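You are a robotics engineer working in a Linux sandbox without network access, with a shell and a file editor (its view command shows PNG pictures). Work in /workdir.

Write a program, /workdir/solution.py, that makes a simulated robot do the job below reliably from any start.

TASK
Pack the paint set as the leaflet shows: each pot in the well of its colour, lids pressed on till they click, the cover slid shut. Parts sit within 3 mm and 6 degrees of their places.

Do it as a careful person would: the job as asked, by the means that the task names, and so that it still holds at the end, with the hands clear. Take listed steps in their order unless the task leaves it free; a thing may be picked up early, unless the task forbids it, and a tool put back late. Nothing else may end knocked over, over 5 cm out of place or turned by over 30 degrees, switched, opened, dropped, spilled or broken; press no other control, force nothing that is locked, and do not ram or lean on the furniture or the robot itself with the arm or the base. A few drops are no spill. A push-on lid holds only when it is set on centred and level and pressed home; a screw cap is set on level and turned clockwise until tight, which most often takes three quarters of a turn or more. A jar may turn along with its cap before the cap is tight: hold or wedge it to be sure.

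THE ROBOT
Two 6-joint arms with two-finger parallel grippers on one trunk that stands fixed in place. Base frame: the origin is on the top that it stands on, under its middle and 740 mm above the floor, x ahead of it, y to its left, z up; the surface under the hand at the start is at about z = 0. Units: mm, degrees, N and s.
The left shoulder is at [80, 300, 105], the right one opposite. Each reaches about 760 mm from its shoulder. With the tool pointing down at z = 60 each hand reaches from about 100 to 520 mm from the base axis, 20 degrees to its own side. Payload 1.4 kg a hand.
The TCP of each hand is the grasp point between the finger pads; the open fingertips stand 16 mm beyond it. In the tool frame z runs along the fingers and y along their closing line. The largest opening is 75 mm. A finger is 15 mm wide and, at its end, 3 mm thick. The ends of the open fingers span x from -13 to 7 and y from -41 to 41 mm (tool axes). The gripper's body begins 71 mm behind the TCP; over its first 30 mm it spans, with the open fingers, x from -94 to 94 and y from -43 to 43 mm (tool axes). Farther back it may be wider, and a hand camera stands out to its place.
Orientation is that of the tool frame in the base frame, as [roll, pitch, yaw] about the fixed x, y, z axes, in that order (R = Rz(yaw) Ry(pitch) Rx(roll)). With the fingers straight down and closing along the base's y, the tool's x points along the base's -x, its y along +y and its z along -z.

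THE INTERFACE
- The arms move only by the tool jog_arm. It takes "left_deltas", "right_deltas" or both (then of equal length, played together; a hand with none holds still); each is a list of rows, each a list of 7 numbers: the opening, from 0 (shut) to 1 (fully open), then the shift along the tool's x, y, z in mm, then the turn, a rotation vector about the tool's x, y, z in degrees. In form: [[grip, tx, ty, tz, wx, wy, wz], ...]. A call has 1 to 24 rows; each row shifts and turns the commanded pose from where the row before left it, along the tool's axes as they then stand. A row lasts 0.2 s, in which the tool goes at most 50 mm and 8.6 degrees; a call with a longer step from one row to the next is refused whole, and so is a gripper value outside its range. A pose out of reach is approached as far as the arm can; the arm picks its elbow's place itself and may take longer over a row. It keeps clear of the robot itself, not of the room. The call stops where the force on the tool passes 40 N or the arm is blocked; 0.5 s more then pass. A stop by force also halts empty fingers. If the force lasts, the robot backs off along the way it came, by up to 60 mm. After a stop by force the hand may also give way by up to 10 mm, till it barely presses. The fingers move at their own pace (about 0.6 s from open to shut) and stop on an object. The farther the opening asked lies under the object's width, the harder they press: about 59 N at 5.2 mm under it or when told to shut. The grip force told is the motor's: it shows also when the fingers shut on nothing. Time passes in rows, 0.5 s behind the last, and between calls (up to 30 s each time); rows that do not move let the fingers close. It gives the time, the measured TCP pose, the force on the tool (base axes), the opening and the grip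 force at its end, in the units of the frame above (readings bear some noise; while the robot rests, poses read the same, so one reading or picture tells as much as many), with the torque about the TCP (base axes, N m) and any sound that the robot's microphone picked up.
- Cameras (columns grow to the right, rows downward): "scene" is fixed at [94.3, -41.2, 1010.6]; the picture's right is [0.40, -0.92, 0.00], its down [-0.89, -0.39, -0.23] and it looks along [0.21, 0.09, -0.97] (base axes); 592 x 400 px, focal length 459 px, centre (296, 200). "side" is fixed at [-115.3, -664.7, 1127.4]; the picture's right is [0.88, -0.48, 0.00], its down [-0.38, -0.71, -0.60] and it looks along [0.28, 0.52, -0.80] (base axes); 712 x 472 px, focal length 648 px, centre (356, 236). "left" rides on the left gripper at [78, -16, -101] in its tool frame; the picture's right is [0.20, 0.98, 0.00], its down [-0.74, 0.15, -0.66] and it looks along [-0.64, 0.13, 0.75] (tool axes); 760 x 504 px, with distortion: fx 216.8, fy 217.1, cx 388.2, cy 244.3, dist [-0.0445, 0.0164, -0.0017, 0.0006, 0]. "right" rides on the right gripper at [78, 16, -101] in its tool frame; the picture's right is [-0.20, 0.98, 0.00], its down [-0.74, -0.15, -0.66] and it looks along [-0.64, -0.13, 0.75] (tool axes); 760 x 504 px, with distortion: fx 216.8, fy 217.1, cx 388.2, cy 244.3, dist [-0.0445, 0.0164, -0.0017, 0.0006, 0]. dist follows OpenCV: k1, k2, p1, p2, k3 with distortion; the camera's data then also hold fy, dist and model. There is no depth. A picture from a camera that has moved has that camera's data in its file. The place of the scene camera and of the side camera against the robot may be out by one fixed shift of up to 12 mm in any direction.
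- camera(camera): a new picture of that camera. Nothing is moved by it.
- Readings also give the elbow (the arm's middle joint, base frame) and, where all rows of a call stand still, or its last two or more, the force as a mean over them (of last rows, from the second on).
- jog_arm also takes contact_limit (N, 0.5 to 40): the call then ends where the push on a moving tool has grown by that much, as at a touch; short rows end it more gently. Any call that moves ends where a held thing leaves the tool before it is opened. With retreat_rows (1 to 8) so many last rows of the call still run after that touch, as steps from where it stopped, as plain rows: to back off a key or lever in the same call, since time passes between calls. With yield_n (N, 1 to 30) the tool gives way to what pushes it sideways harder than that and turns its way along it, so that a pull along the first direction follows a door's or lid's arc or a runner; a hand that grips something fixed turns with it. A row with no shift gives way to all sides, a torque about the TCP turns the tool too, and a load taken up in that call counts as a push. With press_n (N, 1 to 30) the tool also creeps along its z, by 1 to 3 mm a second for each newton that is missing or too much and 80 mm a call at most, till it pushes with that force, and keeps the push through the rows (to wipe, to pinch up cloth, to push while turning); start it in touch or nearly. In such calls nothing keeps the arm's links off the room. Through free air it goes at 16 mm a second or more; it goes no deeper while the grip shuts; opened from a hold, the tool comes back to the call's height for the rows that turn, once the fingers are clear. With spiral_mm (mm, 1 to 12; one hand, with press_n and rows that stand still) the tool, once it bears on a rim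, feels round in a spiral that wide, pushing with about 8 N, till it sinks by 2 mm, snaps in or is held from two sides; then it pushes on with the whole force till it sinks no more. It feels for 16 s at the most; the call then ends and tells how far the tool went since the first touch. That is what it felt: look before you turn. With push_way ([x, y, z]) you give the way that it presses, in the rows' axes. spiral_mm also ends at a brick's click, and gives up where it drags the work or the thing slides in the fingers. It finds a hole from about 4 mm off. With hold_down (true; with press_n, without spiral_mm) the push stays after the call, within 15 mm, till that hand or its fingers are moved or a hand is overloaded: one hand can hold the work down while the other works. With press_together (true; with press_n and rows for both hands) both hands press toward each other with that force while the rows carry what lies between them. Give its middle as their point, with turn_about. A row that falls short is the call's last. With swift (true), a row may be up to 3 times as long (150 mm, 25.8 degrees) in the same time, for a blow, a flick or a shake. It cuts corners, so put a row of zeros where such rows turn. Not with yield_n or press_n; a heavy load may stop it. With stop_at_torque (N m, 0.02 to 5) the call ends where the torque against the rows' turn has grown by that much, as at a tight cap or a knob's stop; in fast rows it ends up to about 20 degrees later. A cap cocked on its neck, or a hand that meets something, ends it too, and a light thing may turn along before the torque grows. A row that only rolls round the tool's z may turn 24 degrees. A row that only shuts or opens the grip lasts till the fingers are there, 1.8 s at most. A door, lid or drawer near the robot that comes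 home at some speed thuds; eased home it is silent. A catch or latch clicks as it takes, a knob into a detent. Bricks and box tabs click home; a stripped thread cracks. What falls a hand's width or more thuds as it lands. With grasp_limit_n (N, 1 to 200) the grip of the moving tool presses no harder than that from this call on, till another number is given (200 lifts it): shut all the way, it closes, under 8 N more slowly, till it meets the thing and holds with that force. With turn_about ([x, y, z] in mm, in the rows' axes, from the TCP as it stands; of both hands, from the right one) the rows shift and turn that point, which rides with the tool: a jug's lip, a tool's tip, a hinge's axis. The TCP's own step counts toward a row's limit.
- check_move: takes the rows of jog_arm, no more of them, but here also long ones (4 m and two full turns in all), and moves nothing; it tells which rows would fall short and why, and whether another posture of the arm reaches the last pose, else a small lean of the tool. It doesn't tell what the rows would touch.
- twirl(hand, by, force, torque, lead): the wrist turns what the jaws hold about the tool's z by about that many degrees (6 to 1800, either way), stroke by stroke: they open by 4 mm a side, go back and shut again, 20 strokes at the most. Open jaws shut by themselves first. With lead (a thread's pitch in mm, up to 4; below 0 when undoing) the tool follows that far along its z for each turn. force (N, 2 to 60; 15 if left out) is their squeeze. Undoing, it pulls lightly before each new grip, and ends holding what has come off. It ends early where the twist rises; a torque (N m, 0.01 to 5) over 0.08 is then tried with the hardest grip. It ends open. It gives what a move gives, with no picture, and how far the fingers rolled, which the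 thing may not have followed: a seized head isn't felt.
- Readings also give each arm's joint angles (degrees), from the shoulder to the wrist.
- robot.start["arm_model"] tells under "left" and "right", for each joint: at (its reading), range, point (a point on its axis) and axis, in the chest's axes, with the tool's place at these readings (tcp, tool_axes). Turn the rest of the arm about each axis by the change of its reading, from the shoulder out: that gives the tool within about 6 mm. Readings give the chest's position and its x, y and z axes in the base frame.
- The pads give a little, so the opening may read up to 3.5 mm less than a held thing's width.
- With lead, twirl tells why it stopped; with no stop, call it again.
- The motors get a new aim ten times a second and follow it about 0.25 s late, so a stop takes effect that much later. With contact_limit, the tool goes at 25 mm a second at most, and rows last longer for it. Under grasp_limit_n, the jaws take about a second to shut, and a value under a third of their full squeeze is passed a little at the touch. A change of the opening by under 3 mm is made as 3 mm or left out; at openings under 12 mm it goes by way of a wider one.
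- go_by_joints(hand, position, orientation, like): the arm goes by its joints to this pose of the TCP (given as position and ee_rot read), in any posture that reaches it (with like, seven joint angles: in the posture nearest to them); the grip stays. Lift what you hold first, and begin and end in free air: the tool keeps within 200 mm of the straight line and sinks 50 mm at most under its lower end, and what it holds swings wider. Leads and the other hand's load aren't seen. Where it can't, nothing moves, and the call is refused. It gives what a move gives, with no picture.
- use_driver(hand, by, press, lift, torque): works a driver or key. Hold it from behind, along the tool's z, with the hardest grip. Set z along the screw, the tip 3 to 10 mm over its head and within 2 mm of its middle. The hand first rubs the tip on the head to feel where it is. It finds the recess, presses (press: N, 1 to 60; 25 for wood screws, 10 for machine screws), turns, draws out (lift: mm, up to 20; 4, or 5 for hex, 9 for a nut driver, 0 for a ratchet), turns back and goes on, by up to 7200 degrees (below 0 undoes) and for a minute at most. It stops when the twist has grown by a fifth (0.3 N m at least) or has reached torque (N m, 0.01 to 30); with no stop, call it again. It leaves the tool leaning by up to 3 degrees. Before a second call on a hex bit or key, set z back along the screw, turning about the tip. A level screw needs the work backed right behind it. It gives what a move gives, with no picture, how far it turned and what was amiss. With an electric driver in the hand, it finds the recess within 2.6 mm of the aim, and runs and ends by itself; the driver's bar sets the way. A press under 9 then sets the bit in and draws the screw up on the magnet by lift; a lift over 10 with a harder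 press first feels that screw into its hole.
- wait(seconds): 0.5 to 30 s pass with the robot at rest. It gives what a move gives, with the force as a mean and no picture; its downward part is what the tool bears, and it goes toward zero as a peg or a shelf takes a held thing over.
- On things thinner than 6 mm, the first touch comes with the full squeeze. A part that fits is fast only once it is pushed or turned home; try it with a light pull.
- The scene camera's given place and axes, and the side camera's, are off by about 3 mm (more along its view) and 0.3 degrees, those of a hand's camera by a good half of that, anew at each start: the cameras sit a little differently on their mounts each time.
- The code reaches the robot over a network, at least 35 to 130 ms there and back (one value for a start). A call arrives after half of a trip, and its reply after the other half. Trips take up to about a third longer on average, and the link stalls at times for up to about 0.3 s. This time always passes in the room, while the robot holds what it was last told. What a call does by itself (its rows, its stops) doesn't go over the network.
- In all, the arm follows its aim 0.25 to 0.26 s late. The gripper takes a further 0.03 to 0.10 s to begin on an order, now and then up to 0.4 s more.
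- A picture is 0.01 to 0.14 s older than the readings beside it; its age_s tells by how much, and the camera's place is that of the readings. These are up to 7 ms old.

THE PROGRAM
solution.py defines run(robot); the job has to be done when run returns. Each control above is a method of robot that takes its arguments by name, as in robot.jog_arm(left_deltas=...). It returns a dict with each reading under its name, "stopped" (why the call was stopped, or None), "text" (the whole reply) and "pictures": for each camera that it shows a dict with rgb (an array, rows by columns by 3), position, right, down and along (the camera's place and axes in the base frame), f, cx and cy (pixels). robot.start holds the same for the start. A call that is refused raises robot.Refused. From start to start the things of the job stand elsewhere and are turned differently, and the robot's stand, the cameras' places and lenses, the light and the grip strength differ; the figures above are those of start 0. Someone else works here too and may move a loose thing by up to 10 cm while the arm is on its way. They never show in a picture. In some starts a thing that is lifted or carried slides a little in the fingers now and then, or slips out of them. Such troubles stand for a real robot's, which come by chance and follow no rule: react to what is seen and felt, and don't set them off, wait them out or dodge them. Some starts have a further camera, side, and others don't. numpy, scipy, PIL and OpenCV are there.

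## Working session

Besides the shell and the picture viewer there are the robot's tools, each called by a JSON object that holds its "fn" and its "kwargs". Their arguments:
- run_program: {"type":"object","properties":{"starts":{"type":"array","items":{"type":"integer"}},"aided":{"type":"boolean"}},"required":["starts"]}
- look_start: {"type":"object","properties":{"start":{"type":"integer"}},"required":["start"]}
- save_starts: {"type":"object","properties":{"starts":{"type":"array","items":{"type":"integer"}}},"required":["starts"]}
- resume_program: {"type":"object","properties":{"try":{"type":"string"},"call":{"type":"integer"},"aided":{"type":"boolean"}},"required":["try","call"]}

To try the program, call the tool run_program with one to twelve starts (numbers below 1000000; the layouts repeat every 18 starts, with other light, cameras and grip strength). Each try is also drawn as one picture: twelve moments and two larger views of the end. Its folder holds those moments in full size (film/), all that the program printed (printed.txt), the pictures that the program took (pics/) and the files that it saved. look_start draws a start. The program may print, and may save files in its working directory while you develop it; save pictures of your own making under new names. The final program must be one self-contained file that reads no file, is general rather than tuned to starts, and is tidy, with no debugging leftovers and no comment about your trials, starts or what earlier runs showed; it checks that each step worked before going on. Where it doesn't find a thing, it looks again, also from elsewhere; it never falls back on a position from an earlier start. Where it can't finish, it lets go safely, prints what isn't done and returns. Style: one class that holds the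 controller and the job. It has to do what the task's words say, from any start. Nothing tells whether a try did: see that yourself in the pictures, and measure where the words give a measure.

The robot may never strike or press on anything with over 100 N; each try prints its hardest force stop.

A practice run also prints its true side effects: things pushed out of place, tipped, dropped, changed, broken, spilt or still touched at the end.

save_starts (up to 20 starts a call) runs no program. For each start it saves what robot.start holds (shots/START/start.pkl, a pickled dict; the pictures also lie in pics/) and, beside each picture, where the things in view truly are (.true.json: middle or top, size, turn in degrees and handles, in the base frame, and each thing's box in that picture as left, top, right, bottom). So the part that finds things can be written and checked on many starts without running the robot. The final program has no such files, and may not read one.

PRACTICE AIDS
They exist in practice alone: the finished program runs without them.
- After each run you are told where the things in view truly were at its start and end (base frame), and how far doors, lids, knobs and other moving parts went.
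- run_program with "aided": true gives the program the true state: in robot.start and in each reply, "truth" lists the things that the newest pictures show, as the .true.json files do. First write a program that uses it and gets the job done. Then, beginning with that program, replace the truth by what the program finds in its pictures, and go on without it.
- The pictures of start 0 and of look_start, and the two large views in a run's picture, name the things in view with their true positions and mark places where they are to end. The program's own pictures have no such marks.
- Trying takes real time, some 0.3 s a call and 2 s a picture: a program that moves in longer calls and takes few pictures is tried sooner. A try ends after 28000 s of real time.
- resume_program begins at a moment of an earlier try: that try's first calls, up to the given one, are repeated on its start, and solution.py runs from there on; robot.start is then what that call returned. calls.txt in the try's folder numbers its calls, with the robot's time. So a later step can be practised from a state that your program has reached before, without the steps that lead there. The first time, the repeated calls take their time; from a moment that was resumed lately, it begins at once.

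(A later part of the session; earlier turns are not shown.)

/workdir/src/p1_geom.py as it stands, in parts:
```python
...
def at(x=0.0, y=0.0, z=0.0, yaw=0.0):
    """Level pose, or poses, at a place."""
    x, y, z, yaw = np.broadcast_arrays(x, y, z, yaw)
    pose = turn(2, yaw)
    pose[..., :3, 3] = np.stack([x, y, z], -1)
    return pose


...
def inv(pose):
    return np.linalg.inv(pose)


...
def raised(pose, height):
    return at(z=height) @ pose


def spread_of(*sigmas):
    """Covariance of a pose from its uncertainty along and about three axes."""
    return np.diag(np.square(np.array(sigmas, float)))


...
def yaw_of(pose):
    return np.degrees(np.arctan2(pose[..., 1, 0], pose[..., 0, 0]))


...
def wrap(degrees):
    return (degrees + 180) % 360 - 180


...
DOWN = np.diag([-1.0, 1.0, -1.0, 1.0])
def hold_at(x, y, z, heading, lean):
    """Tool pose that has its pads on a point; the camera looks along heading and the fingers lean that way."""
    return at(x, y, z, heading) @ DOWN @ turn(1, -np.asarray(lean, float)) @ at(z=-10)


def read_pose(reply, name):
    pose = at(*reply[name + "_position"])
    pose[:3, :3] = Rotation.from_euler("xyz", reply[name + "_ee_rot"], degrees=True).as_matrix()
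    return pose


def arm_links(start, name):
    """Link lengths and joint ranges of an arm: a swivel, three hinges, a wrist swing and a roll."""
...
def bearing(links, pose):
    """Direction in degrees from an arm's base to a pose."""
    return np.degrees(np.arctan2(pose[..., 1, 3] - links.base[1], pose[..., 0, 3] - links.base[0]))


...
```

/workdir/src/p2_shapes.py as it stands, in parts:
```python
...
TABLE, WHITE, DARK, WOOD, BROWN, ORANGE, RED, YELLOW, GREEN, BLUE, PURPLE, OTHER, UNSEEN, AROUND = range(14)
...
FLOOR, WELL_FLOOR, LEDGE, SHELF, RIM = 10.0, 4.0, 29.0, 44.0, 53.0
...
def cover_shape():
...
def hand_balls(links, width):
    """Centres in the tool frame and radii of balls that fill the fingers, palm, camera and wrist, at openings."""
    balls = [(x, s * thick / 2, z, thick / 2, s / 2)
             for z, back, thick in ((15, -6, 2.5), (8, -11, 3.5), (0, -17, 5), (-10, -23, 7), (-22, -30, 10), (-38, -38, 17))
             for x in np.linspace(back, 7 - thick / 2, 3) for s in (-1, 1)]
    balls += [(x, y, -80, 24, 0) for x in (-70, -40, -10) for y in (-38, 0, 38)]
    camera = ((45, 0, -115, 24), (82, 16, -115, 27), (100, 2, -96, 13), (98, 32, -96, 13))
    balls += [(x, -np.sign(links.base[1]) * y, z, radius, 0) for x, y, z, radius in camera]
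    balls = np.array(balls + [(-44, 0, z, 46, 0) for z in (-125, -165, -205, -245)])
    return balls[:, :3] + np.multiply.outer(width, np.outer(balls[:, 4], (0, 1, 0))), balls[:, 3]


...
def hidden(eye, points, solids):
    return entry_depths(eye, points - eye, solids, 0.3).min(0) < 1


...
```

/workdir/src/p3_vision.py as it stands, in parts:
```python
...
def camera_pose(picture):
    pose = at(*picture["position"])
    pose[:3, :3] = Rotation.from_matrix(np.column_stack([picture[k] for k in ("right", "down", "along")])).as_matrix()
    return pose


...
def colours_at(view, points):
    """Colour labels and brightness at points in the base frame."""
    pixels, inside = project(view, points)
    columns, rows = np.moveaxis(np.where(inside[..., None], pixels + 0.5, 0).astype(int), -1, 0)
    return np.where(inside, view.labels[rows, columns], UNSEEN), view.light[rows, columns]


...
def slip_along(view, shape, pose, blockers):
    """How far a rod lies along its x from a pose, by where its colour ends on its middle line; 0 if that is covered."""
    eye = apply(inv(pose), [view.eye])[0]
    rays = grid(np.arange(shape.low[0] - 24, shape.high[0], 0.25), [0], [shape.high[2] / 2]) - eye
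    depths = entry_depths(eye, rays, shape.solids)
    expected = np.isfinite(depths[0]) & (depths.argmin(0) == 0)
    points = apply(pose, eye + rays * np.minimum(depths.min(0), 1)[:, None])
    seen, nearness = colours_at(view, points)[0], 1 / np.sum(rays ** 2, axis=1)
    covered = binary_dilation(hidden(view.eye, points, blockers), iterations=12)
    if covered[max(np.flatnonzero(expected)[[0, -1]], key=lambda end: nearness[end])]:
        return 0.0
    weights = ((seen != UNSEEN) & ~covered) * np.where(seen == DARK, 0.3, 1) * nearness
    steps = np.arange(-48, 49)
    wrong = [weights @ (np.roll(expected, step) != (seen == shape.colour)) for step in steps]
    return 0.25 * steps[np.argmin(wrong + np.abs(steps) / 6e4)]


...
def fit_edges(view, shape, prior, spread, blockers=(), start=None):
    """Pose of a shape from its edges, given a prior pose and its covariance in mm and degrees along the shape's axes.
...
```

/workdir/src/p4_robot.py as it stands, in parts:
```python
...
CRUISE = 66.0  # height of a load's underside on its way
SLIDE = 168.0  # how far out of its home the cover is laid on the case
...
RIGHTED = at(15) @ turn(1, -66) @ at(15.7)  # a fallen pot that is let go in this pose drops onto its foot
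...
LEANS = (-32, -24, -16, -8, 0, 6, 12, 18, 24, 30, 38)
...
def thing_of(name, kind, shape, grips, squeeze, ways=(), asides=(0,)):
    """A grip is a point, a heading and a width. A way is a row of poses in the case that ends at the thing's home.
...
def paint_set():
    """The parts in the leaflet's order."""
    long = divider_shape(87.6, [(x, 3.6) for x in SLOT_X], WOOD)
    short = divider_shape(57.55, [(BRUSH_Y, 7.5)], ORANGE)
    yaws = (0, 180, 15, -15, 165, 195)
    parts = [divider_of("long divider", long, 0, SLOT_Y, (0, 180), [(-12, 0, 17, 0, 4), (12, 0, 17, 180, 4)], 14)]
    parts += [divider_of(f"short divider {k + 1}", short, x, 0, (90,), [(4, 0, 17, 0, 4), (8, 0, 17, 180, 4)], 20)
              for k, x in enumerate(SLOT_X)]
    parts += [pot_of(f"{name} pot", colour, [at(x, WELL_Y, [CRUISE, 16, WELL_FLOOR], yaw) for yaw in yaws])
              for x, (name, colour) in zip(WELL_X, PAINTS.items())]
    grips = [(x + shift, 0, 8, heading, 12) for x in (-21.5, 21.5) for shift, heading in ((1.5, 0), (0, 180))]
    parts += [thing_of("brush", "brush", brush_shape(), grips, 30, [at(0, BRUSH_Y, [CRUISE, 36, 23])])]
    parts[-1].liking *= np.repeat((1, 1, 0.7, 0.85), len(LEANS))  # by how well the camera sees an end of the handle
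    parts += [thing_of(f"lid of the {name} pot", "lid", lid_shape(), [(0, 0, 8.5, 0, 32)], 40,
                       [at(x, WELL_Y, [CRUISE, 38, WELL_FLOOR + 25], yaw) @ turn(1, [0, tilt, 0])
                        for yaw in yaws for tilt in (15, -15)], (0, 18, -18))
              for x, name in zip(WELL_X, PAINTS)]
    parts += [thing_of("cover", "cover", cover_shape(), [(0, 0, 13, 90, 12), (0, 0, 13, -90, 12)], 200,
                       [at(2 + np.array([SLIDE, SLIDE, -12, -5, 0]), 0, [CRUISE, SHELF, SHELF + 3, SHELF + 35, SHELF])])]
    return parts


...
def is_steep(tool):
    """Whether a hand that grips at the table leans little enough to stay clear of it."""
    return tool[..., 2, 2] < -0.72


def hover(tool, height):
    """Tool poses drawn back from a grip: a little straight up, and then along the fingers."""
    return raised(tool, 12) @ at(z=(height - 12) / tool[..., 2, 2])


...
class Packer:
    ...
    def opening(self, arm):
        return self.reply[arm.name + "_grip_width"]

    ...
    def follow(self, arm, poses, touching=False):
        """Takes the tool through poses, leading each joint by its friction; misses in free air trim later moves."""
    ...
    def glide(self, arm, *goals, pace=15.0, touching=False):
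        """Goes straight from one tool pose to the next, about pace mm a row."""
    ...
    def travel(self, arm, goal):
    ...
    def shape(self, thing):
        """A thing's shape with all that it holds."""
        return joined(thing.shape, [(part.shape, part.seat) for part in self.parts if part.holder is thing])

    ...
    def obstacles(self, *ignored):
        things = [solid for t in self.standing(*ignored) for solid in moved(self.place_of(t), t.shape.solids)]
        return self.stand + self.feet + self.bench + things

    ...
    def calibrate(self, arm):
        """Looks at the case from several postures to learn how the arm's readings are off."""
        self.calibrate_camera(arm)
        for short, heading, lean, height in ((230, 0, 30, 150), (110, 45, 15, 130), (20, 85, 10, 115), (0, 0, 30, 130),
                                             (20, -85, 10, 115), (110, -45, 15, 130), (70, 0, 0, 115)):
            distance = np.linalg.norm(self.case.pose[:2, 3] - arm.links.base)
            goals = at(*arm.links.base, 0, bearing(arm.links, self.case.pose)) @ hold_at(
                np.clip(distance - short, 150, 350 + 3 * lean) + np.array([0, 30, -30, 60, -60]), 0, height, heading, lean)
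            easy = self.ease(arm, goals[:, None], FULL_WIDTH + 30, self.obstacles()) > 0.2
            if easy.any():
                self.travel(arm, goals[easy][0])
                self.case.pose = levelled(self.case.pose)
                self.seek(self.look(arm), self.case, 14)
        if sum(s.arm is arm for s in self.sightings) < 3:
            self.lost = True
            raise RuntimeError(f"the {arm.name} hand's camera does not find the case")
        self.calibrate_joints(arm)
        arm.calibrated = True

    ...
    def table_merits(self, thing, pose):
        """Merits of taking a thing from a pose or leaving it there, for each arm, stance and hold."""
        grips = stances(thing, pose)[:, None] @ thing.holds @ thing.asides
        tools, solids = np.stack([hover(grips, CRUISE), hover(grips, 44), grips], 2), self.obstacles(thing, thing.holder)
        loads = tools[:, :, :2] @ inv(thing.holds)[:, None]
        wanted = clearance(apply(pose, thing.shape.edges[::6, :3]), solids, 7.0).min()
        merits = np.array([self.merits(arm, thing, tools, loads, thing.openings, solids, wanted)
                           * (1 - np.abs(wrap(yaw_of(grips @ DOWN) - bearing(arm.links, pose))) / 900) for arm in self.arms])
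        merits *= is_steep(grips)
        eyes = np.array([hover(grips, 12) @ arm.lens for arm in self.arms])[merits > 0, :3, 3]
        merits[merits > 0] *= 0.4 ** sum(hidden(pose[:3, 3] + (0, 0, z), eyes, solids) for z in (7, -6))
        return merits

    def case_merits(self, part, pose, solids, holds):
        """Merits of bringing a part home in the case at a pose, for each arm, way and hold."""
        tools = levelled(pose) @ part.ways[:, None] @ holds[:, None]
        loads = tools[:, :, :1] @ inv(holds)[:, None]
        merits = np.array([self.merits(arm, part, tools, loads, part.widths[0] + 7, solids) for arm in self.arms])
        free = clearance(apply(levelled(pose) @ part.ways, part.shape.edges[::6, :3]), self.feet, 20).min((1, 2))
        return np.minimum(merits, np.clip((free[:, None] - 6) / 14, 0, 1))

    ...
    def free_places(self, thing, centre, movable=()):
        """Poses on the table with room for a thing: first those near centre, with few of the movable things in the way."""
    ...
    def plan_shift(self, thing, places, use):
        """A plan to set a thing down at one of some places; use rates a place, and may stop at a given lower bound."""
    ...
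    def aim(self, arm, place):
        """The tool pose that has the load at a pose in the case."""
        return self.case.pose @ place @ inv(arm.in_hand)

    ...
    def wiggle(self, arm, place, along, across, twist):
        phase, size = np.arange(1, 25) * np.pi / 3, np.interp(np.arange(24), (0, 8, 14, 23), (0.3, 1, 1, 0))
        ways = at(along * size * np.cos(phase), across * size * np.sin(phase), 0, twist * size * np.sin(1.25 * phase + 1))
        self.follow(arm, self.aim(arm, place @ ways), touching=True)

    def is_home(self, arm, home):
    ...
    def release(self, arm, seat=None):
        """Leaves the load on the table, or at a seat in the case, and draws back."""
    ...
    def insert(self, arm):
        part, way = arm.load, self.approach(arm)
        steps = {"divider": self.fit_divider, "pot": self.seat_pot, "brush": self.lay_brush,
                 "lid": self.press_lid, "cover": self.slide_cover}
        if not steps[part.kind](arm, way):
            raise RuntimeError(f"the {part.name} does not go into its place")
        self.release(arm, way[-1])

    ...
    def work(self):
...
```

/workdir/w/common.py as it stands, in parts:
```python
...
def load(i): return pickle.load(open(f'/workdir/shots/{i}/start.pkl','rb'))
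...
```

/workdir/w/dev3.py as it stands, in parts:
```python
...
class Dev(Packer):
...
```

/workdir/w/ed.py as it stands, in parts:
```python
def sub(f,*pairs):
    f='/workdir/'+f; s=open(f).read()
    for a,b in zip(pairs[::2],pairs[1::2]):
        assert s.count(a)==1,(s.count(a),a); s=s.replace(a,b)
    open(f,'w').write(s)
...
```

```bash
cd /workdir && sed -n 700,1003p src/p4_robot.py
```

```text
        ways = at(along * size * np.cos(phase), across * size * np.sin(phase), 0, twist * size * np.sin(1.25 * phase + 1))
        self.follow(arm, self.aim(arm, place @ ways), touching=True)

    def is_home(self, arm, home):
        self.watch(arm)
        miss = np.abs(self.miss(arm, home))
        return miss[2] < 2.5 and miss[:2].max() < 3.5 and miss[3:5].max() < 4

    def loosen(self, arm):
        """Takes the push off the arm and opens the fingers a little."""
        self.drive(arm, [self.angles(arm)])
        self.set_fingers(arm, max(12, self.opening(arm) + 8))

    def release(self, arm, seat=None):
        """Leaves the load on the table, or at a seat in the case, and draws back."""
        self.loosen(arm)
        thing, arm.load = arm.load, None
        thing.pose = self.tool(arm) @ arm.in_hand
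        if seat is not None:
            thing.holder, thing.seat = self.case, seat
        self.glide(arm, (hover if seat is None else raised)(self.tool(arm), max(CRUISE - thing.pose[2, 3], 35)))

    def set_down(self, arm, goal):
        """Stands the load on the table."""
        thing, tool = arm.load, goal @ inv(arm.in_hand)
        self.travel(arm, hover(tool, CRUISE))
        self.check_hold(arm)
        self.glide(arm, hover(tool, 12), touching=True)
        self.glide(arm, raised(tool, -7), pace=4, touching=True)
        self.release(arm)
        if tilt_of(goal) > 45:
            thing.pose = goal @ inv(RIGHTED)
            turn_over(thing)
        thing.pose = levelled(thing.pose)

    def put_aside(self, arm):
        """Stands the load on a free spot nearby: as it sits in the fingers, or failing that as it was taken."""
        for arm.in_hand in (arm.in_hand, arm.taken):
            held, best = Record(**vars(arm.load)), (0.0, None)
            held.holds, held.asides, held.openings = inv(arm.in_hand)[None], np.eye(4), self.opening(arm) + 8
            for pose in self.free_places(arm.load, self.tool(arm))[:500]:
                merits = self.table_merits(held, pose)[arm.side, :, 0]
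                best = max(best, (merits.max(), stances(held, pose)[merits.argmax()]), key=lambda entry: entry[0])
                if best[0] > 0.5:
                    break
            if best[0] > 0:
                return self.set_down(arm, best[1])
        raise RuntimeError(f"there is no free spot for the {arm.load.name}")

    # ------------------------------------------------------------ the steps

    def approach(self, arm):
        """Carries the load over its home, and gives the way in."""
        way, shift = 0, np.inf
        for _ in range(5):
            merits = self.case_merits(arm.load, self.case.pose, self.obstacles(), inv(arm.in_hand)[None])[arm.side, :, 0]
            if shift < 12 and merits[way] > 0.6 * merits.max():
                return arm.load.ways[way]
            if merits.max() <= 0:
                break
            way = merits.argmax()
            self.travel(arm, self.aim(arm, arm.load.ways[way, 0]))
            shift = self.watch(arm, 8)
        raise RuntimeError(f"the {arm.load.name} cannot be brought over its place")

    def in_slots(self, arm, home):
        """Whether both ends of a divider have sunk into line with their slots, and it follows a light push."""
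        self.watch(arm)
        ends = apply(motion(self.miss(arm, home)), grid((arm.load.shape.low[0], arm.load.shape.high[0]), [0], [0]))
        if ends[:, 2].max() > 15.5 or np.abs(ends[:, 1]).max() > 1.4:
            return False
        self.push(arm, raised(home, 6))
        return self.miss(arm, home)[2] < 10.5

    def fit_divider(self, arm, way):
        """Feels for the slots with a light push; a divider that is pressed with only one end in would wedge."""
        _, askew, straight, home = way
        self.bring(arm, raised(askew, 20), askew, straight, pace=10)
        aim = home
        for _ in range(4):
            self.push(arm, raised(aim, 23), raised(aim, 14))
            aim = aim @ at(0, -np.clip(self.miss(arm, home)[1], -1.5, 1.5))
            for size in (3, 5, 8, 0):
                if self.in_slots(arm, home):
                    self.push(arm, raised(home, -4), pace=5)
                    if self.miss(arm, home)[2] > 1:
                        self.wiggle(arm, raised(home, -4), 3, 3, 0)
                    if self.is_home(arm, home):
                        return True
                    break
                if size:
                    self.wiggle(arm, raised(aim, 13.5), 0, size, 0.3 * size)
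            height, tool = self.miss(arm, home)[2], self.tool(arm)
            self.push(arm, raised(home, height + 3), straight, pace=6)
            if height < 13 and not self.spot(self.look(arm), self.case, 8):  # it is wedged and has lifted the case
                self.glide(arm, tool, pace=4, touching=True)
                self.release(arm, raised(home, height))
                return False
            self.watch(arm, 8)
        return False

    def seat_pot(self, arm, way):
        """Lowers a pot into its well; one that seems to stay up feels the floor beside the well to learn its height."""
        _, near, home = way
        for attempt in range(5):
            if attempt % 2:
                floor = at(0, -6, FLOOR - WELL_FLOOR) @ way[-1]
                self.bring(arm, raised(floor, 30), raised(floor, 8))
                self.push(arm, raised(floor, -3))
                self.watch(arm)
                home = way[-1] @ at(*np.clip(self.miss(arm, floor)[2], -2, 5) * np.array([-0.7, 0, 1]))
            self.bring(arm, raised(home, 36), near @ inv(way[-1]) @ home)
            if self.miss(arm, home)[2] > 21:
                continue
            self.push(arm, raised(home, -3))
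            for size in (3, 4.5):
                if self.miss(arm, home)[2] > 2.5:
                    self.wiggle(arm, raised(home, 1), size, size, 0)
                    self.push(arm, raised(home, -3))
            if self.is_home(arm, home):
                return True
        return False

    def lay_brush(self, arm, way):
        """Lowers the brush into its notches; nothing guides it lengthwise, so it is laid again till it lies right."""
        _, near, home = way
        aim = home
        self.bring(arm, raised(home, 36), near)
        for allowed in (1.2, 1.4, 1.6, 1.9, 2.2, 2.5):
            if self.miss(arm, home)[2] < 21:
                self.push(arm, raised(aim, -3))
                if self.is_home(arm, home) and abs(self.miss(arm, home)[0]) < allowed:
                    return True
                aim = aim @ at(-0.6 * np.clip(self.miss(arm, home)[0], -3, 3))
            self.bring(arm, near, pace=6)
        return False

    def press_lid(self, arm, way):
        """Hooks the tilted lid's low edge behind the pot's neck, lays it level and presses till it clicks."""
        _, tilted, home = way
        tilt = six_of(inv(home) @ tilted)[4]
        place = lambda x, z, share: home @ at(x * np.sign(tilt), 0, z) @ turn(1, share * tilt)
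        self.clicked = False
        for lift in (1.5, 3, 0):
            self.bring(arm, place(4, 19, 1))
            if abs(self.miss(arm, home)[1]) > 1.6:
                self.bring(arm, place(4, 17, 1))
            self.push(arm, place(4, 3, 1))
            z = self.miss(arm, home)[2]
            self.push(arm, place(4, z + lift, 1), place(-5, z + lift - 1, 1), place(-3, z - 4, 0.6), place(0, z - 8, 0))
            if self.miss(arm, home)[2] < np.clip(z - 1, 3.5, 6.5):
                for newtons in (5, 10, 15, 19, 23, 27):
                    if not self.clicked:
                        self.press(arm, home, newtons)
            if self.clicked:
                return True
            self.push(arm, raised(home, 22), pace=8)
        return False

    def in_grooves(self, arm):
        """Whether the hand has the cover with its nose under the lips of the case."""
        out, aside, up = self.miss(arm, arm.load.ways[0, -1])[:3]
        return arm.load.kind == "cover" and -20 < out < 142 and abs(aside) < 15 and up < 6

    def watch_cover(self, arm):
        """Measures the case and the cover, and tells whether the cover leaves enough of the case in sight for that."""
        view = self.look(arm)
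        seen = self.seek(view, self.case, 8)
        self.watch_load(view, moved(self.case.pose, self.shape(self.case).solids))
        return seen

    def slide_cover(self, arm, way):
        """Hooks the rolled cover's nose between the rails, lays it level and leads it under the lips."""
        home = way[-1]
        place = lambda x, y, z, dip, roll=0: home @ at(x, y, z) @ turn(1, -dip) @ turn(0, -roll)
        for side in (1, -1, 1, -1, 1):
            self.bring(arm, place(SLIDE, -4 * side, 14, -1, 5 * side))
            self.push(arm, place(SLIDE, -4 * side, 4, -1, 5 * side), place(SLIDE, 5 * side, 4, -1, 5 * side),
                      place(SLIDE, 4 * side, -1, 0), place(SLIDE, 2 * side, -1, 1))
            self.watch(arm)
            if self.miss(arm, home)[2] < 3.5:
                self.push(arm, place(SLIDE - 3, side, -1.5, 1), place(148, 0, -1.5, 1), place(120, 0, -1, 0.3), pace=6)
                self.watch_cover(arm)
                if self.in_grooves(arm):
                    return self.shut_cover(arm, home)
                self.push(arm, place(SLIDE + 5, 0, 0, 0), pace=8)
        return False

    def shut_cover(self, arm, home):
        """Pushes the cover home with the fingers loosely round its knob, so that it cannot bind."""
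        self.loosen(arm)
        arm.in_hand = arm.taken = arm.slid = arm.in_hand @ at((self.opening(arm) - arm.load.widths[arm.hold]) / 2, 0, -3)
        self.push(arm, home @ at(self.miss(arm, home)[0]))
        for out in (50, -6, -9, -12, -15):
            self.push(arm, home @ at(out), pace=7)
            if self.watch_cover(arm) and out < 0 and self.miss(arm, home)[0] < 1.5:
                return True
        return False

    def insert(self, arm):
        part, way = arm.load, self.approach(arm)
        steps = {"divider": self.fit_divider, "pot": self.seat_pot, "brush": self.lay_brush,
                 "lid": self.press_lid, "cover": self.slide_cover}
        if not steps[part.kind](arm, way):
            raise RuntimeError(f"the {part.name} does not go into its place")
        self.release(arm, way[-1])

    def carry_out(self, plan):
        """Picks a thing up and brings it to the plan's goal on the table, or else home."""
        if plan.value <= 0:
            self.lost = True
            raise RuntimeError(f"no arm can bring the {plan.thing.name} to its place")
        ready = plan.arm.calibrated
        self.engage(plan.arm)
        self.failures.append(plan)
        if ready and self.pick(plan):
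            if plan.goal is None:
                self.insert(plan.arm)
            else:
                self.set_down(plan.arm, plan.goal)
        self.failures.pop()

    def recover(self):
        """Gets the working arm clear after a step has failed, and leaves what it holds on the table."""
        arm = self.working
        if arm is None:
            return
        if arm.load and arm.load.kind == "cover" and self.in_grooves(arm):
            self.release(arm, inv(self.case.pose) @ self.tool(arm) @ arm.in_hand)
        if arm.load and not self.holds(arm):
            arm.load, self.lost = None, True
        tool = self.tool(arm)
        rise = np.clip(100 - tool[2, 3], 5, 70)
        goals = np.array([raised(tool, rise), hover(tool, rise), at(*0.06 * (arm.links.base - tool[:2, 3]), rise) @ tool])
        angles = self.angles_for(arm, goals)
        margins = np.minimum(np.nan_to_num(body_gap(arm.links, angles)), 3 * room(arm.links, angles))
        self.glide(arm, goals[np.minimum(margins, 8).argmax()], pace=8, touching=True)
        self.settle(arm)
        if arm.load:
            self.put_aside(arm)

    def next_plan(self, part):
        """What to do next to get a part home."""
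        if self.lost:
            self.survey()
            self.lost = False
        for thing in (self.case, part):
            if self.place_of(thing) is None:
                self.lost = True
                raise RuntimeError(f"the {thing.name} is nowhere to be seen")
        plan, rest = self.plan_part(part), [other for other in self.parts if other.holder is not self.case]
        if plan.value < TIGHT:
            alike = [other for other in rest if other.kind == part.kind]
            return self.plan_room(part, plan.value) or self.plan_case(rest) or self.plan_case(alike) or plan
        return self.plan_case(rest) or plan if part is self.parts[0] else plan

    def is_packed(self, part):
        return part.holder is self.case and np.linalg.norm((part.seat - part.ways[0, -1])[:3, 3]) < 3

    def pack(self, part):
        """Brings one part home, trying again after each mishap."""
        self.failures, mishaps, troubled = [], 0, False
        for _ in range(20):
            try:
                if troubled:
                    self.recover()
                    troubled = False
                if part.holder is self.case or mishaps > 4:
                    break
                self.carry_out(self.next_plan(part))
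            except RuntimeError as error:
                mishaps, troubled = mishaps + 1, True
                print(f"{part.name}: {error}")
                if mishaps > 7:
                    break
        return self.is_packed(part)

    def prepare(self):
        """Finds the things, and learns how the cameras and the arm nearest to the case are off."""
        for arm in self.arms:
            self.settle(arm)
        self.survey()
        self.lost = False
        if self.case.pose is None or self.rack.pose is None:
            raise RuntimeError("the case or the rack is nowhere to be seen")
        self.engage(min(self.arms, key=lambda arm: np.linalg.norm(self.case.pose[:2, 3] - arm.links.base)))
        self.align_overview()

    def work(self):
        try:
            self.prepare()
            for part in self.parts:
                if not self.pack(part):
                    break
            if self.working and self.tool(self.working)[2, 3] > 75:
                self.park(self.working)
        except (RuntimeError, self.robot.Refused) as error:
            print(error)
        left = [part.name for part in self.parts if not self.is_packed(part)]
        print("Not done: " + ", ".join(left) if left else "The paint set is packed.")


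def run(robot):
    Packer(robot).work()
```

```bash
cd /workdir && cat w/mk.sh w/dev3.py w/none.py w/ed.py; grep -l -i "refus" runs/0[2-4]*/printed.txt | head; awk 'length > 122 {print FILENAME": "FNR": "length}' src/p*.py; python3 -m pyflakes --version
```

```text
#!/bin/sh
# mk.sh exp.py [run call]
cd /workdir; cat src/p[0-9]*.py w/dev3.py w/$1 > solution.py
if [ -n "$2" ]; then python - "$2" "$3" >> solution.py <<'P'
import sys,glob,pickle,base64
r=glob.glob('/workdir/runs/'+sys.argv[1]+'*')[0]; n=int(sys.argv[2])
print('STATE=(%d,%r)'%(n,base64.b64encode(pickle.load(open(r+'/log.pkl','rb'))['states'][n])))
P
fi
python -c "import ast;ast.parse(open('/workdir/solution.py').read())"
import pickle,traceback,time,zlib,base64
np.set_printoptions(suppress=True,precision=1,linewidth=200)
LOG=[];MOVES=[];STATES={};VIEWS=[];CUR=Record(n=0,quiet=False)
_fit_edges=fit_edges
def fit_edges(view,shape,pose,spread,blockers=(),start=None):
    f=_fit_edges(view,shape,pose,spread,blockers,start)
    LOG.append(dict(n=CUR.n,pose=view.pose,tool=getattr(view,'tool',None),w=getattr(view,'w',None),shape=shape,prior=pose,spread=spread,blockers=blockers,start=start,fit=f))
    return f
_print=print; OUT=open('dev.txt','w')
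def say(*a): _print(CUR.n,*a,file=OUT,flush=True)
def print(*a): _print(CUR.n,*a); say('>>',*a)
class Tap:
    def __init__(s,r): s.r=r; s.start=r.start; s.Refused=r.Refused
    def __getattr__(s,k):
        def f(**kw):
            CUR.n+=1; r=getattr(s.r,k)(**kw)
            odd=[l for l in r['text'].split('\n') if l and not l.startswith(('clock','left_','right_','chest','heard')) and 'joints allow' not in l and k!='camera']
            if r.get('stopped') or odd or r.get('heard'):
                say('  !!',k,r.get('stopped'),r.get('heard'),odd)
            if 'truth' in r and k=='camera': CUR.truth=r['truth']
            return r
        return f
def P3(p): return None if p is None else np.array([*p[:3,3],yaw_of(p)]).round().astype(int)
class Dev(Packer):
    def jog(s,arm,steps,**o):
        Packer.jog(s,arm,steps,**o); MOVES.append(dict(n=CUR.n,h=arm.name,cmd=arm.command,o=o,r={k:v for k,v in s.reply.items() if k not in('pictures','truth')}))
    def mark(s,tag):
        d={k:v for k,v in s.__dict__.items() if k!='robot'}; d['reply']={k:v for k,v in s.reply.items() if k not in('pictures','truth')}
        STATES[CUR.n]=zlib.compress(pickle.dumps(d)); say('# mark',tag)
    def look(s,arm):
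        v=Packer.look(s,arm); v.w=s.opening(arm); VIEWS.append(dict(n=CUR.n,pose=v.pose,hiding=v.hiding,tool=v.tool,w=v.w)); return v
    def look_from_above(s):
        v=Packer.look_from_above(s); VIEWS.append(dict(n=CUR.n,pose=v.pose,hiding=v.hiding)); return v
    def locate(s,views,thing,least):
        r=Packer.locate(s,views,thing,least); say('  locate',thing.name,len(views),least,P3(thing.pose)); return r
    def calibrate(s,arm):
        Packer.calibrate(s,arm); say('calibrated',arm.name,arm.offsets,arm.shift,arm.lens[:3,3],sum(x.arm is arm for x in s.sightings))
    def align_overview(s):
        Packer.align_overview(s); say('shift',s.scene_shift[:2,3])
    def spot(s,view,thing,error,*a):
        b=thing.pose; n=len(LOG); f=Packer.spot(s,view,thing,error,*a); g=max((l['fit'] for l in LOG[n:]),key=lambda f:f.score)
        if not f or thing is not s.case or np.abs(six_of(inv(b)@g.pose)).max()>3: say('  spot',thing.name,'OK' if f else 'FAIL',g.count,round(g.share,2),six_of(inv(b)@g.pose),'z',g.pose[2,3].round(1))
        return f
    def watch_load(s,view,blockers=()):
        b=view.arm.taken; Packer.watch_load(s,view,blockers); F=[l['fit'] for l in LOG[-4:]]; k=int(np.argmax([f.score-d for f,d in zip(F,(0,8,21,30))])); f=F[k]
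        s.lastload=(f.count,round(float(f.share),2),six_of(inv(b)@view.arm.in_hand),'SLID'*(k>0)+'k%d %s'%(k,np.array([g.score-F[0].score for g in F[1:]]).round()),'w',s.opening(view.arm))
        if not len(blockers): say('  load',*s.lastload)
    def where(s,arm):
        w=arm.load.ways[:,-1]; m=[s.miss(arm,h) for h in w]; return min(m,key=lambda x:abs(x[5]))
    def watch(s,arm,*a):
        n=len(LOG); p=Packer.watch(s,arm,*a); g=LOG[n]['fit']; say('  watch',s.where(arm),'case',g.count,round(g.share,2),round(p,1),'| load',*s.lastload,'trim',arm.trim); return p
    def watch_cover(s,arm):
        r=Packer.watch_cover(s,arm); say('  watch cover',s.where(arm),r,'| load',*s.lastload); return r
    def push(s,arm,*a,**k):
        Packer.push(s,arm,*a,**k); say('  push',s.where(arm),'F',s.reply[arm.name+'_force'])
    def press(s,arm,*a):
        Packer.press(s,arm,*a); say('  push',s.where(arm),a[1],'N F',s.reply[arm.name+'_force'])
    def wiggle(s,arm,*a):
        Packer.wiggle(s,arm,*a); say('  wiggle',a[1:],s.where(arm),'F',s.reply[arm.name+'_force'])
    def carry_out(s,p):
        say('==',p.thing.name+' (fallen)'*p.thing.fallen,p.arm.name,'lean',LEANS[p.hold%len(LEANS)],'hold',p.hold//len(LEANS),'val %.2f'%p.value,'from',P3(s.place_of(p.thing)),'goal',P3(p.goal),'case',P3(s.case.pose))
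        Packer.carry_out(s,p)
    def pack(s,part):
        if part.holder is s.case: return True
        s.mark(part.name); return Packer.pack(s,part)
    def prepare(s):
        if not s.resumed: Packer.prepare(s)
def run(robot):
    t0=time.time()
    if 'STATE' in globals():
        s=Dev.__new__(Dev); s.__dict__.update(pickle.loads(zlib.decompress(base64.b64decode(STATE[1])))); s.robot=Tap(robot); CUR.n=STATE[0]; s.resumed=True
        s.feet=[moved(at(*arm.links.base), [FOOT])[0] for arm in s.arms]
        for t in (s.case,s.rack): t.otherwise=None; t.fallen=False
        for a,b in zip(s.parts,paint_set()): a.__dict__.update({k:v for k,v in b.__dict__.items() if k not in('pose','holder','seat')})
    else: s=Dev(Tap(robot)); s.resumed=False
    try: main(s)
    except Exception: print(traceback.format_exc())
    finally:
        pickle.dump(dict(log=LOG,moves=MOVES,states=STATES,views=VIEWS,sightings=s.sightings,arms=[(a.offsets,a.lens) for a in s.arms]),open('log.pkl','wb')); print('real %.0f'%(time.time()-t0))
def main(s): s.work()
def sub(f,*pairs):
    f='/workdir/'+f; s=open(f).read()
    for a,b in zip(pairs[::2],pairs[1::2]):
        assert s.count(a)==1,(s.count(a),a); s=s.replace(a,b)
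    open(f,'w').write(s)
def between(f,a,b,new):
    f='/workdir/'+f; s=open(f).read(); i=s.index(a); j=s.index(b,i) if b else len(s)
    open(f,'w').write(s[:i]+new+s[j:])
src/p1_geom.py: 155: 127
src/p2_shapes.py: 198: 125
src/p3_vision.py: 135: 123
src/p3_vision.py: 173: 125
src/p4_robot.py: 29: 124
src/p4_robot.py: 100: 123
src/p4_robot.py: 356: 125
src/p4_robot.py: 432: 123
src/p4_robot.py: 487: 125
src/p4_robot.py: 514: 123
src/p4_robot.py: 551: 142
src/p4_robot.py: 599: 123
python3.13: No module named pyflakes
```

```bash
cd /workdir && cp -r src w/src_ctx12 && awk 'length > 120 {print FILENAME":"FNR": "$0}' src/p*.py
```

```text
src/p1_geom.py:155:     """Roughly how far the hand stays from where the robot stops short of its own upper arm, base plate, pole and other arm."""
src/p2_shapes.py:198:              for z, back, thick in ((15, -6, 2.5), (8, -11, 3.5), (0, -17, 5), (-10, -23, 7), (-22, -30, 10), (-38, -38, 17))
src/p3_vision.py:135:     """The best few upright places on the table for a shape, as (score, pose); allowed filters points in the base frame."""
src/p3_vision.py:173:     seen = ~hidden(eye, points, shape.solids) & ~hidden(view.eye, placed, blockers) & (colours_at(view, placed)[0] != UNSEEN)
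src/p4_robot.py:29:     x, y, z, heading, width, aside, lean = np.reshape([(*g, a, n) for g in grips for a in asides for n in LEANS], (-1, 7)).T
src/p4_robot.py:74:                        [at(2 + np.array([SLIDE, SLIDE, -12, -5, 0]), 0, [CRUISE, SHELF, SHELF + 3, SHELF + 35, SHELF])])]
src/p4_robot.py:100:         self.arms = [Record(name=name, side=side, links=arm_links(robot.start, name), command=read_pose(robot.start, name),
src/p4_robot.py:233:             self.travel(other, at(*other.links.base, 0, 90 * np.sign(other.links.base[1])) @ hold_at(350, 0, 260, 0, 38))
src/p4_robot.py:293:                     score = 0.08 + (score + fit_edges(view, shape, pose, spread_of(4, 4, 6, 2, 2, 0), blockers).share) / 2
src/p4_robot.py:356:             self.sightings.append(Record(arm=view.arm, thing=thing.name, angles=view.angles, seen=inv(view.tool) @ fit.pose))
src/p4_robot.py:432:                 np.clip(distance - short, 150, 350 + 3 * lean) + np.array([0, 30, -30, 60, -60]), 0, height, heading, lean)
src/p4_robot.py:483:         tools, solids = np.stack([hover(grips, CRUISE), hover(grips, 44), grips], 2), self.obstacles(thing, thing.holder)
src/p4_robot.py:487:                            * (1 - np.abs(wrap(yaw_of(grips @ DOWN) - bearing(arm.links, pose))) / 900) for arm in self.arms])
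src/p4_robot.py:514:         """Poses on the table with room for a thing: first those near centre, with few of the movable things in the way."""
src/p4_robot.py:541:         return relay if relay and relay.value > 1.5 * now else self.plan_shift(pot, places @ RIGHTED, lambda pose, _: 1.0)
src/p4_robot.py:551:             relay = self.plan_shift(part, self.free_places(part, (part.pose + self.case.pose) / 2)[:1000], lambda pose, _: direct(pose).value)
src/p4_robot.py:599:                 return self.plan_shift(thing, self.free_places(thing, thing.pose), lambda pose, _: apart(thing, pose) > 35)
src/p4_robot.py:691:         """Presses the load straight down at a pose in the case, leading each joint by the torque that it has to give."""
src/p4_robot.py:700:         ways = at(along * size * np.cos(phase), across * size * np.sin(phase), 0, twist * size * np.sin(1.25 * phase + 1))
src/p4_robot.py:755:             merits = self.case_merits(arm.load, self.case.pose, self.obstacles(), inv(arm.in_hand)[None])[arm.side, :, 0]
src/p4_robot.py:891:         arm.in_hand = arm.taken = arm.slid = arm.in_hand @ at((self.opening(arm) - arm.load.widths[arm.hold]) / 2, 0, -3)
src/p4_robot.py:933:         goals = np.array([raised(tool, rise), hover(tool, rise), at(*0.06 * (arm.links.base - tool[:2, 3]), rise) @ tool])
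```

```bash
cd /workdir/w && cat > e130.py <<'EOF'
from ed import *
sub('src/p1_geom.py',
'''"""Roughly how far the hand stays from where the robot stops short of its own upper arm, base plate, pole and other arm."""''',
'''"""Roughly how far the hand stays clear of the robot's own upper arm, base plate, pole and other arm."""''')
sub('src/p2_shapes.py',
'''    balls = [(x, s * thick / 2, z, thick / 2, s / 2)
             for z, back, thick in ((15, -6, 2.5), (8, -11, 3.5), (0, -17, 5), (-10, -23, 7), (-22, -30, 10), (-38, -38, 17))
''',
'''    finger = ((15, -6, 2.5), (8, -11, 3.5), (0, -17, 5), (-10, -23, 7), (-22, -30, 10), (-38, -38, 17))
    balls = [(x, s * thick / 2, z, thick / 2, s / 2) for z, back, thick in finger
''')
sub('src/p3_vision.py',
'''"""The best few upright places on the table for a shape, as (score, pose); allowed filters points in the base frame."""''',
'''"""The best few upright places on the table for a shape, as (score, pose); allowed filters the points tried."""''',
'''    seen = ~hidden(eye, points, shape.solids) & ~hidden(view.eye, placed, blockers) & (colours_at(view, placed)[0] != UNSEEN)
    seen &= distance[:, 0] > 0.25 * np.linalg.norm(eye - points, axis=1)
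''',
'''    seen = ~hidden(eye, points, shape.solids) & ~hidden(view.eye, placed, blockers)
    seen &= (colours_at(view, placed)[0] != UNSEEN) & (distance[:, 0] > 0.25 * np.linalg.norm(eye - points, axis=1))
''',
'''    if covered[max(np.flatnonzero(expected)[[0, -1]], key=lambda end: nearness[end])]:
''',
'''    if not expected.any() or covered[max(np.flatnonzero(expected)[[0, -1]], key=lambda end: nearness[end])]:
''')
sub('src/p4_robot.py',
'''    x, y, z, heading, width, aside, lean = np.reshape([(*g, a, n) for g in grips for a in asides for n in LEANS], (-1, 7)).T
''',
'''    holds = [(*grip, aside, lean) for grip in grips for aside in asides for lean in LEANS]
    x, y, z, heading, width, aside, lean = np.reshape(holds, (-1, 7)).T
''',
'''    parts += [thing_of("cover", "cover", cover_shape(), [(0, 0, 13, 90, 12), (0, 0, 13, -90, 12)], 200,
                       [at(2 + np.array([SLIDE, SLIDE, -12, -5, 0]), 0, [CRUISE, SHELF, SHELF + 3, SHELF + 35, SHELF])])]
''',
'''    way = at(2 + np.array([SLIDE, SLIDE, -12, -5, 0]), 0, [CRUISE, SHELF, SHELF + 3, SHELF + 35, SHELF])
    parts += [thing_of("cover", "cover", cover_shape(), [(0, 0, 13, 90, 12), (0, 0, 13, -90, 12)], 200, [way])]
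''',
'''        self.arms = [Record(name=name, side=side, links=arm_links(robot.start, name), command=read_pose(robot.start, name),
                            lens=inv(read_pose(robot.start, name)) @ camera_pose(robot.start["pictures"][name]),
''',
'''        start = robot.start
        self.arms = [Record(name=name, side=side, links=arm_links(start, name), command=read_pose(start, name),
                            lens=inv(read_pose(start, name)) @ camera_pose(start["pictures"][name]),
''',
'''            self.travel(other, at(*other.links.base, 0, 90 * np.sign(other.links.base[1])) @ hold_at(350, 0, 260, 0, 38))
''',
'''            outward = at(*other.links.base, 0, 90 * np.sign(other.links.base[1]))
            self.travel(other, outward @ hold_at(350, 0, 260, 0, 38))
''',
'''                    score = 0.08 + (score + fit_edges(view, shape, pose, spread_of(4, 4, 6, 2, 2, 0), blockers).share) / 2
''',
'''                    share = fit_edges(view, shape, pose, spread_of(4, 4, 6, 2, 2, 0), blockers).share
                    score = 0.08 + (score + share) / 2
''',
'''            self.sightings.append(Record(arm=view.arm, thing=thing.name, angles=view.angles, seen=inv(view.tool) @ fit.pose))
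''',
'''            self.sightings.append(Record(arm=view.arm, angles=view.angles, seen=inv(view.tool) @ fit.pose))
''',
'''            goals = at(*arm.links.base, 0, bearing(arm.links, self.case.pose)) @ hold_at(
                np.clip(distance - short, 150, 350 + 3 * lean) + np.array([0, 30, -30, 60, -60]), 0, height, heading, lean)
''',
'''            radii = np.clip(distance - short, 150, 350 + 3 * lean) + np.array([0, 30, -30, 60, -60])
            toward = at(*arm.links.base, 0, bearing(arm.links, self.case.pose))
            goals = toward @ hold_at(radii, 0, height, heading, lean)
''',
'''        tools, solids = np.stack([hover(grips, CRUISE), hover(grips, 44), grips], 2), self.obstacles(thing, thing.holder)
        loads = tools[:, :, :2] @ inv(thing.holds)[:, None]
''',
'''        tools = np.stack([hover(grips, CRUISE), hover(grips, 44), grips], 2)
        loads, solids = tools[:, :, :2] @ inv(thing.holds)[:, None], self.obstacles(thing, thing.holder)
''',
'''        merits = np.array([self.merits(arm, thing, tools, loads, thing.openings, solids, wanted)
                           * (1 - np.abs(wrap(yaw_of(grips @ DOWN) - bearing(arm.links, pose))) / 900) for arm in self.arms])
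        merits *= is_steep(grips)
''',
'''        merits = np.array([self.merits(arm, thing, tools, loads, thing.openings, solids, wanted) for arm in self.arms])
        twists = np.array([wrap(yaw_of(grips @ DOWN) - bearing(arm.links, pose)) for arm in self.arms])
        merits *= (1 - np.abs(twists) / 900) * is_steep(grips)
''',
'''"""Poses on the table with room for a thing: first those near centre, with few of the movable things in the way."""''',
'''"""Poses on the table with room for a thing: first those near centre, with few movable things in the way."""''',
'''        return relay if relay and relay.value > 1.5 * now else self.plan_shift(pot, places @ RIGHTED, lambda pose, _: 1.0)
''',
'''        if relay and relay.value > 1.5 * now:
            return relay
        return self.plan_shift(pot, places @ RIGHTED, lambda pose, _: 1.0)
''',
'''            relay = self.plan_shift(part, self.free_places(part, (part.pose + self.case.pose) / 2)[:1000], lambda pose, _: direct(pose).value)
''',
'''            places = self.free_places(part, (part.pose + self.case.pose) / 2)[:1000]
            relay = self.plan_shift(part, places, lambda pose, _: direct(pose).value)
''',
'''                return self.plan_shift(thing, self.free_places(thing, thing.pose), lambda pose, _: apart(thing, pose) > 35)
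''',
'''                places = self.free_places(thing, thing.pose)
                return self.plan_shift(thing, places, lambda pose, _: apart(thing, pose) > 35)
''',
'''"""Presses the load straight down at a pose in the case, leading each joint by the torque that it has to give."""''',
'''"""Presses the load straight down at a pose in the case, leading each joint by the torque it has to give."""''',
'''        phase, size = np.arange(1, 25) * np.pi / 3, np.interp(np.arange(24), (0, 8, 14, 23), (0.3, 1, 1, 0))
        ways = at(along * size * np.cos(phase), across * size * np.sin(phase), 0, twist * size * np.sin(1.25 * phase + 1))
        self.follow(arm, self.aim(arm, place @ ways), touching=True)
''',
'''        """Aims the load round a pose in the case, so that it finds its way in."""
        phase, size = np.arange(1, 25) * np.pi / 3, np.interp(np.arange(24), (0, 8, 14, 23), (0.3, 1, 1, 0))
        x, y, yaw = size * [along * np.cos(phase), across * np.sin(phase), twist * np.sin(1.25 * phase + 1)]
        self.follow(arm, self.aim(arm, place @ at(x, y, 0, yaw)), touching=True)
''',
'''            merits = self.case_merits(arm.load, self.case.pose, self.obstacles(), inv(arm.in_hand)[None])[arm.side, :, 0]
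''',
'''            hold = inv(arm.in_hand)[None]
            merits = self.case_merits(arm.load, self.case.pose, self.obstacles(), hold)[arm.side, :, 0]
''',
'''        arm.in_hand = arm.taken = arm.slid = arm.in_hand @ at((self.opening(arm) - arm.load.widths[arm.hold]) / 2, 0, -3)
''',
'''        slack = (self.opening(arm) - arm.load.widths[arm.hold]) / 2
        arm.in_hand = arm.taken = arm.slid = arm.in_hand @ at(slack, 0, -3)
''',
'''        goals = np.array([raised(tool, rise), hover(tool, rise), at(*0.06 * (arm.links.base - tool[:2, 3]), rise) @ tool])
''',
'''        inward = 0.06 * (arm.links.base - tool[:2, 3])
        goals = np.array([raised(tool, rise), hover(tool, rise), at(*inward, rise) @ tool])
''',
'''        for lift in (1.5, 3, 0):
''','''        for lift in (1.5, 0, 3, 0):
''',
'''        raise RuntimeError(f"there is no free spot for the {arm.load.name}")
''',
'''        raise RuntimeError(f"there is no free spot for the {arm.load.name}")

    def let_go(self, arm):
        """Lowers a load that has found no place until it rests on something, and leaves it there."""
        for _ in range(40):
            tool = self.tool(arm)
            self.glide(arm, raised(tool, -10), pace=4, touching=True)
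            if tool[2, 3] - self.tool(arm)[2, 3] < 3:
                break
        self.release(arm)
''',
'''            except RuntimeError as error:
                mishaps, troubled''','''            except (RuntimeError, self.robot.Refused) as error:
                mishaps, troubled''',
'''            if self.working and self.tool(self.working)[2, 3] > 75:
''','''            if self.working and self.working.load:
                self.let_go(self.working)
            if self.working and self.tool(self.working)[2, 3] > 75:
''',
'''    def work(self):
''','''    def work(self):
        """Packs the parts in their order, stops at one that cannot be packed, and tells what is left."""
''',
'''    def insert(self, arm):
''','''    def insert(self, arm):
        """Puts the load in its place in the case and lets go of it there."""
''')
EOF
python e130.py && cd .. && grep -n "\.thing\b" src/p4_robot.py | head -20; awk 'length > 120 {print FILENAME":"FNR": "$0}' src/p*.py
cat > w/lg.py <<'EOF'
def main(s):
    # forces the give-up path
    def fail(*a): raise RuntimeError("forced")
    s.put_aside=fail; s.approach=fail
    s.work()
EOF
grep "# mark" runs/043_start167/dev.txt
```

```text
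512:                if failed.arm is arm and failed.thing is thing:
615:        arm, thing = plan.arm, plan.thing
933:            raise RuntimeError(f"no arm can bring the {plan.thing.name} to its place")
38 # mark long divider
106 # mark short divider 1
126 # mark short divider 2
146 # mark short divider 3
168 # mark red pot
190 # mark yellow pot
207 # mark green pot
224 # mark blue pot
241 # mark brush
258 # mark lid of the red pot
284 # mark lid of the yellow pot
304 # mark lid of the green pot
338 # mark lid of the blue pot
358 # mark cover
```

```bash
cd /workdir && sh w/mk.sh lg.py 043_start167 106 && tail -c 300 solution.py | cut -c1-100
```

```text
Zy+4IyQBw3F2ktuFcHjJ5t0tWZJIoHrVE2XpSrigyf1eyrYVOiaikvFjBQxfw5uE8M31PGThlQKXLm3N5IMD45d5lu1yAzu1nE9/
```

{"fn": "resume_program", "kwargs": {"try": "043_start167", "call": 106}}

```text
start 167: the program ran to its end; ended at 196 s after 0 calls; force stops 0; side effects: none; picture: runs/044_start167/film.png
truly, at the start (base frame, mm): paint case middle [392.0, -42.0, 26.0], turned 7.0 degrees; long divider middle [300.0, 212.0, 14.0], turned 0.0 degrees; short divider middle [300.0, 177.0, 14.0], turned 0.0 degrees; short divider middle [300.0, 142.0, 14.0], turned 0.0 degrees; short divider middle [300.0, 107.0, 14.0], turned 0.0 degrees; paint pot middle [230.0, -191.0, 16.0], turned 133.0 degrees; paint pot middle [411.0, -167.0, 16.0], turned 44.0 degrees; paint pot middle [307.0, -171.0, 16.0], turned -164.0 degrees; paint pot middle [303.0, -263.0, 16.0], turned 172.0 degrees; chunky brush middle [126.0, -43.0, 6.0], turned -123.0 degrees; sliding cover middle [310.0, -429.0, 10.0], turned -7.0 degrees; pot lid middle [240.0, -1.0, 6.0], turned -15.0 degrees; pot lid middle [403.0,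 80.0, 6.0], turned -8.0 degrees; pot lid middle [182.0, -257.0, 6.0], turned 34.0 degrees; pot lid middle [464.0, -284.0, 6.0], turned -27.0 degrees; roof plate middle [325.0, 405.0, 15.0], turned -90.0 degrees
truly, at the end (base frame, mm): paint case middle [388.0, -24.0, 26.0], turned -90.0 degrees; long divider middle [372.0, -23.0, 21.0], turned -90.0 degrees; short divider middle [300.0, 177.0, 14.0], turned 0.0 degrees; short divider middle [300.0, 142.0, 14.0], turned 0.0 degrees; short divider middle [300.0, 107.0, 14.0], turned 0.0 degrees; paint pot middle [230.0, -191.0, 16.0], turned 133.0 degrees; paint pot middle [411.0, -167.0, 16.0], turned 44.0 degrees; paint pot middle [307.0, -171.0, 16.0], turned -164.0 degrees; paint pot middle [303.0, -263.0, 16.0], turned 172.0 degrees; chunky brush middle [126.0, -43.0, 6.0], turned -123.0 degrees; sliding cover middle [310.0, -429.0, 10.0], turned -7.0 degrees; pot lid middle [240.0, -1.0, 6.0], turned -15.0 degrees; pot lid middle [447.0, 125.0, 6.0], turned 22.0 degrees; pot lid middle [182.0, -257.0, 6.0], turned 34.0 degrees; pot lid middle [464.0, -284.0, 6.0], turned -27.0 degrees; large raindrop piece middle [247.0, -605.0, 141.0], turned -105.0 degrees
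106 Traceback (most recent call last):
  File "solution.py", line 1793, in run
    try: main(s)
         ~~~~^^^
  File "solution.py", line 1802, in main
    s.work()
    ~~~~~~^^
  File "solution.py", line 1704, in work
    if not self.pack(part):
           ~~~~~~~~~^^^^^^
  File "solution.py", line 1782, in pack
    s.mark(part.name); return Packer.pack(s,part)
    ~~~~~~^^^^^^^^^^^
  File "solution.py", line 1746, in mark
    STATES[CUR.n]=zlib.compress(pickle.dumps(d)); say('# mark',tag)
                                ~~~~~~~~~~~~^^^
AttributeError: Can't get local object 'main.<locals>.fail'

106 real 0
```

```bash
cd /workdir && cat > w/lg.py <<'EOF'
def fail(*a): raise RuntimeError("forced")
def main(s):
    Dev.put_aside=fail; Dev.approach=fail
    s.work()
EOF
sh w/mk.sh lg.py 043_start167 106
```

```text
(no output)
```

{"fn": "resume_program", "kwargs": {"try": "043_start167", "call": 106}}

```text
start 167: the program ran to its end; ended at 245 s after 36 calls; force stops 0; side effects: none; picture: runs/045_start167/film.png
truly, at the start (base frame, mm): paint case middle [392.0, -42.0, 26.0], turned 7.0 degrees; long divider middle [300.0, 212.0, 14.0], turned 0.0 degrees; short divider middle [300.0, 177.0, 14.0], turned 0.0 degrees; short divider middle [300.0, 142.0, 14.0], turned 0.0 degrees; short divider middle [300.0, 107.0, 14.0], turned 0.0 degrees; paint pot middle [230.0, -191.0, 16.0], turned 133.0 degrees; paint pot middle [411.0, -167.0, 16.0], turned 44.0 degrees; paint pot middle [307.0, -171.0, 16.0], turned -164.0 degrees; paint pot middle [303.0, -263.0, 16.0], turned 172.0 degrees; chunky brush middle [126.0, -43.0, 6.0], turned -123.0 degrees; sliding cover middle [310.0, -429.0, 10.0], turned -7.0 degrees; pot lid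 middle [240.0, -1.0, 6.0], turned -15.0 degrees; pot lid middle [403.0, 80.0, 6.0], turned -8.0 degrees; pot lid middle [182.0, -257.0, 6.0], turned 34.0 degrees; pot lid middle [464.0, -284.0, 6.0], turned -27.0 degrees; roof plate middle [325.0, 405.0, 15.0], turned -90.0 degrees
truly, at the end (base frame, mm): paint case middle [388.0, -24.0, 26.0], turned -90.0 degrees; long divider middle [372.0, -23.0, 21.0], turned -90.0 degrees; short divider middle [277.0, 182.0, 21.0], turned 1.0 degrees; short divider middle [300.0, 142.0, 14.0], turned 0.0 degrees; short divider middle [300.0, 107.0, 14.0], turned 0.0 degrees; paint pot middle [230.0, -191.0, 16.0], turned 133.0 degrees; paint pot middle [411.0, -167.0, 16.0], turned 44.0 degrees; paint pot middle [307.0, -171.0, 16.0], turned -164.0 degrees; paint pot middle [303.0, -263.0, 16.0], turned 172.0 degrees; chunky brush middle [126.0, -43.0, 6.0], turned -123.0 degrees; sliding cover middle [310.0, -429.0, 10.0], turned -7.0 degrees; pot lid middle [240.0, -1.0, 6.0], turned -15.0 degrees; pot lid middle [447.0, 125.0, 6.0], turned 22.0 degrees; pot lid middle [182.0, -257.0, 6.0], turned 34.0 degrees; pot lid middle [464.0, -284.0, 6.0], turned -27.0 degrees; cap bead middle [187.0, 510.0, 9.0], turned -90.0 degrees
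114 short divider 1: forced
116 short divider 1: forced
118 short divider 1: forced
120 short divider 1: forced
122 short divider 1: forced
124 short divider 1: forced
126 short divider 1: forced
128 short divider 1: forced
142 Not done: short divider 1, short divider 2, short divider 3, red pot, yellow pot, green pot, blue pot, brush, lid of the red pot, lid of the yellow pot, lid of the green pot, lid of the blue pot, cover
142 real 34
```

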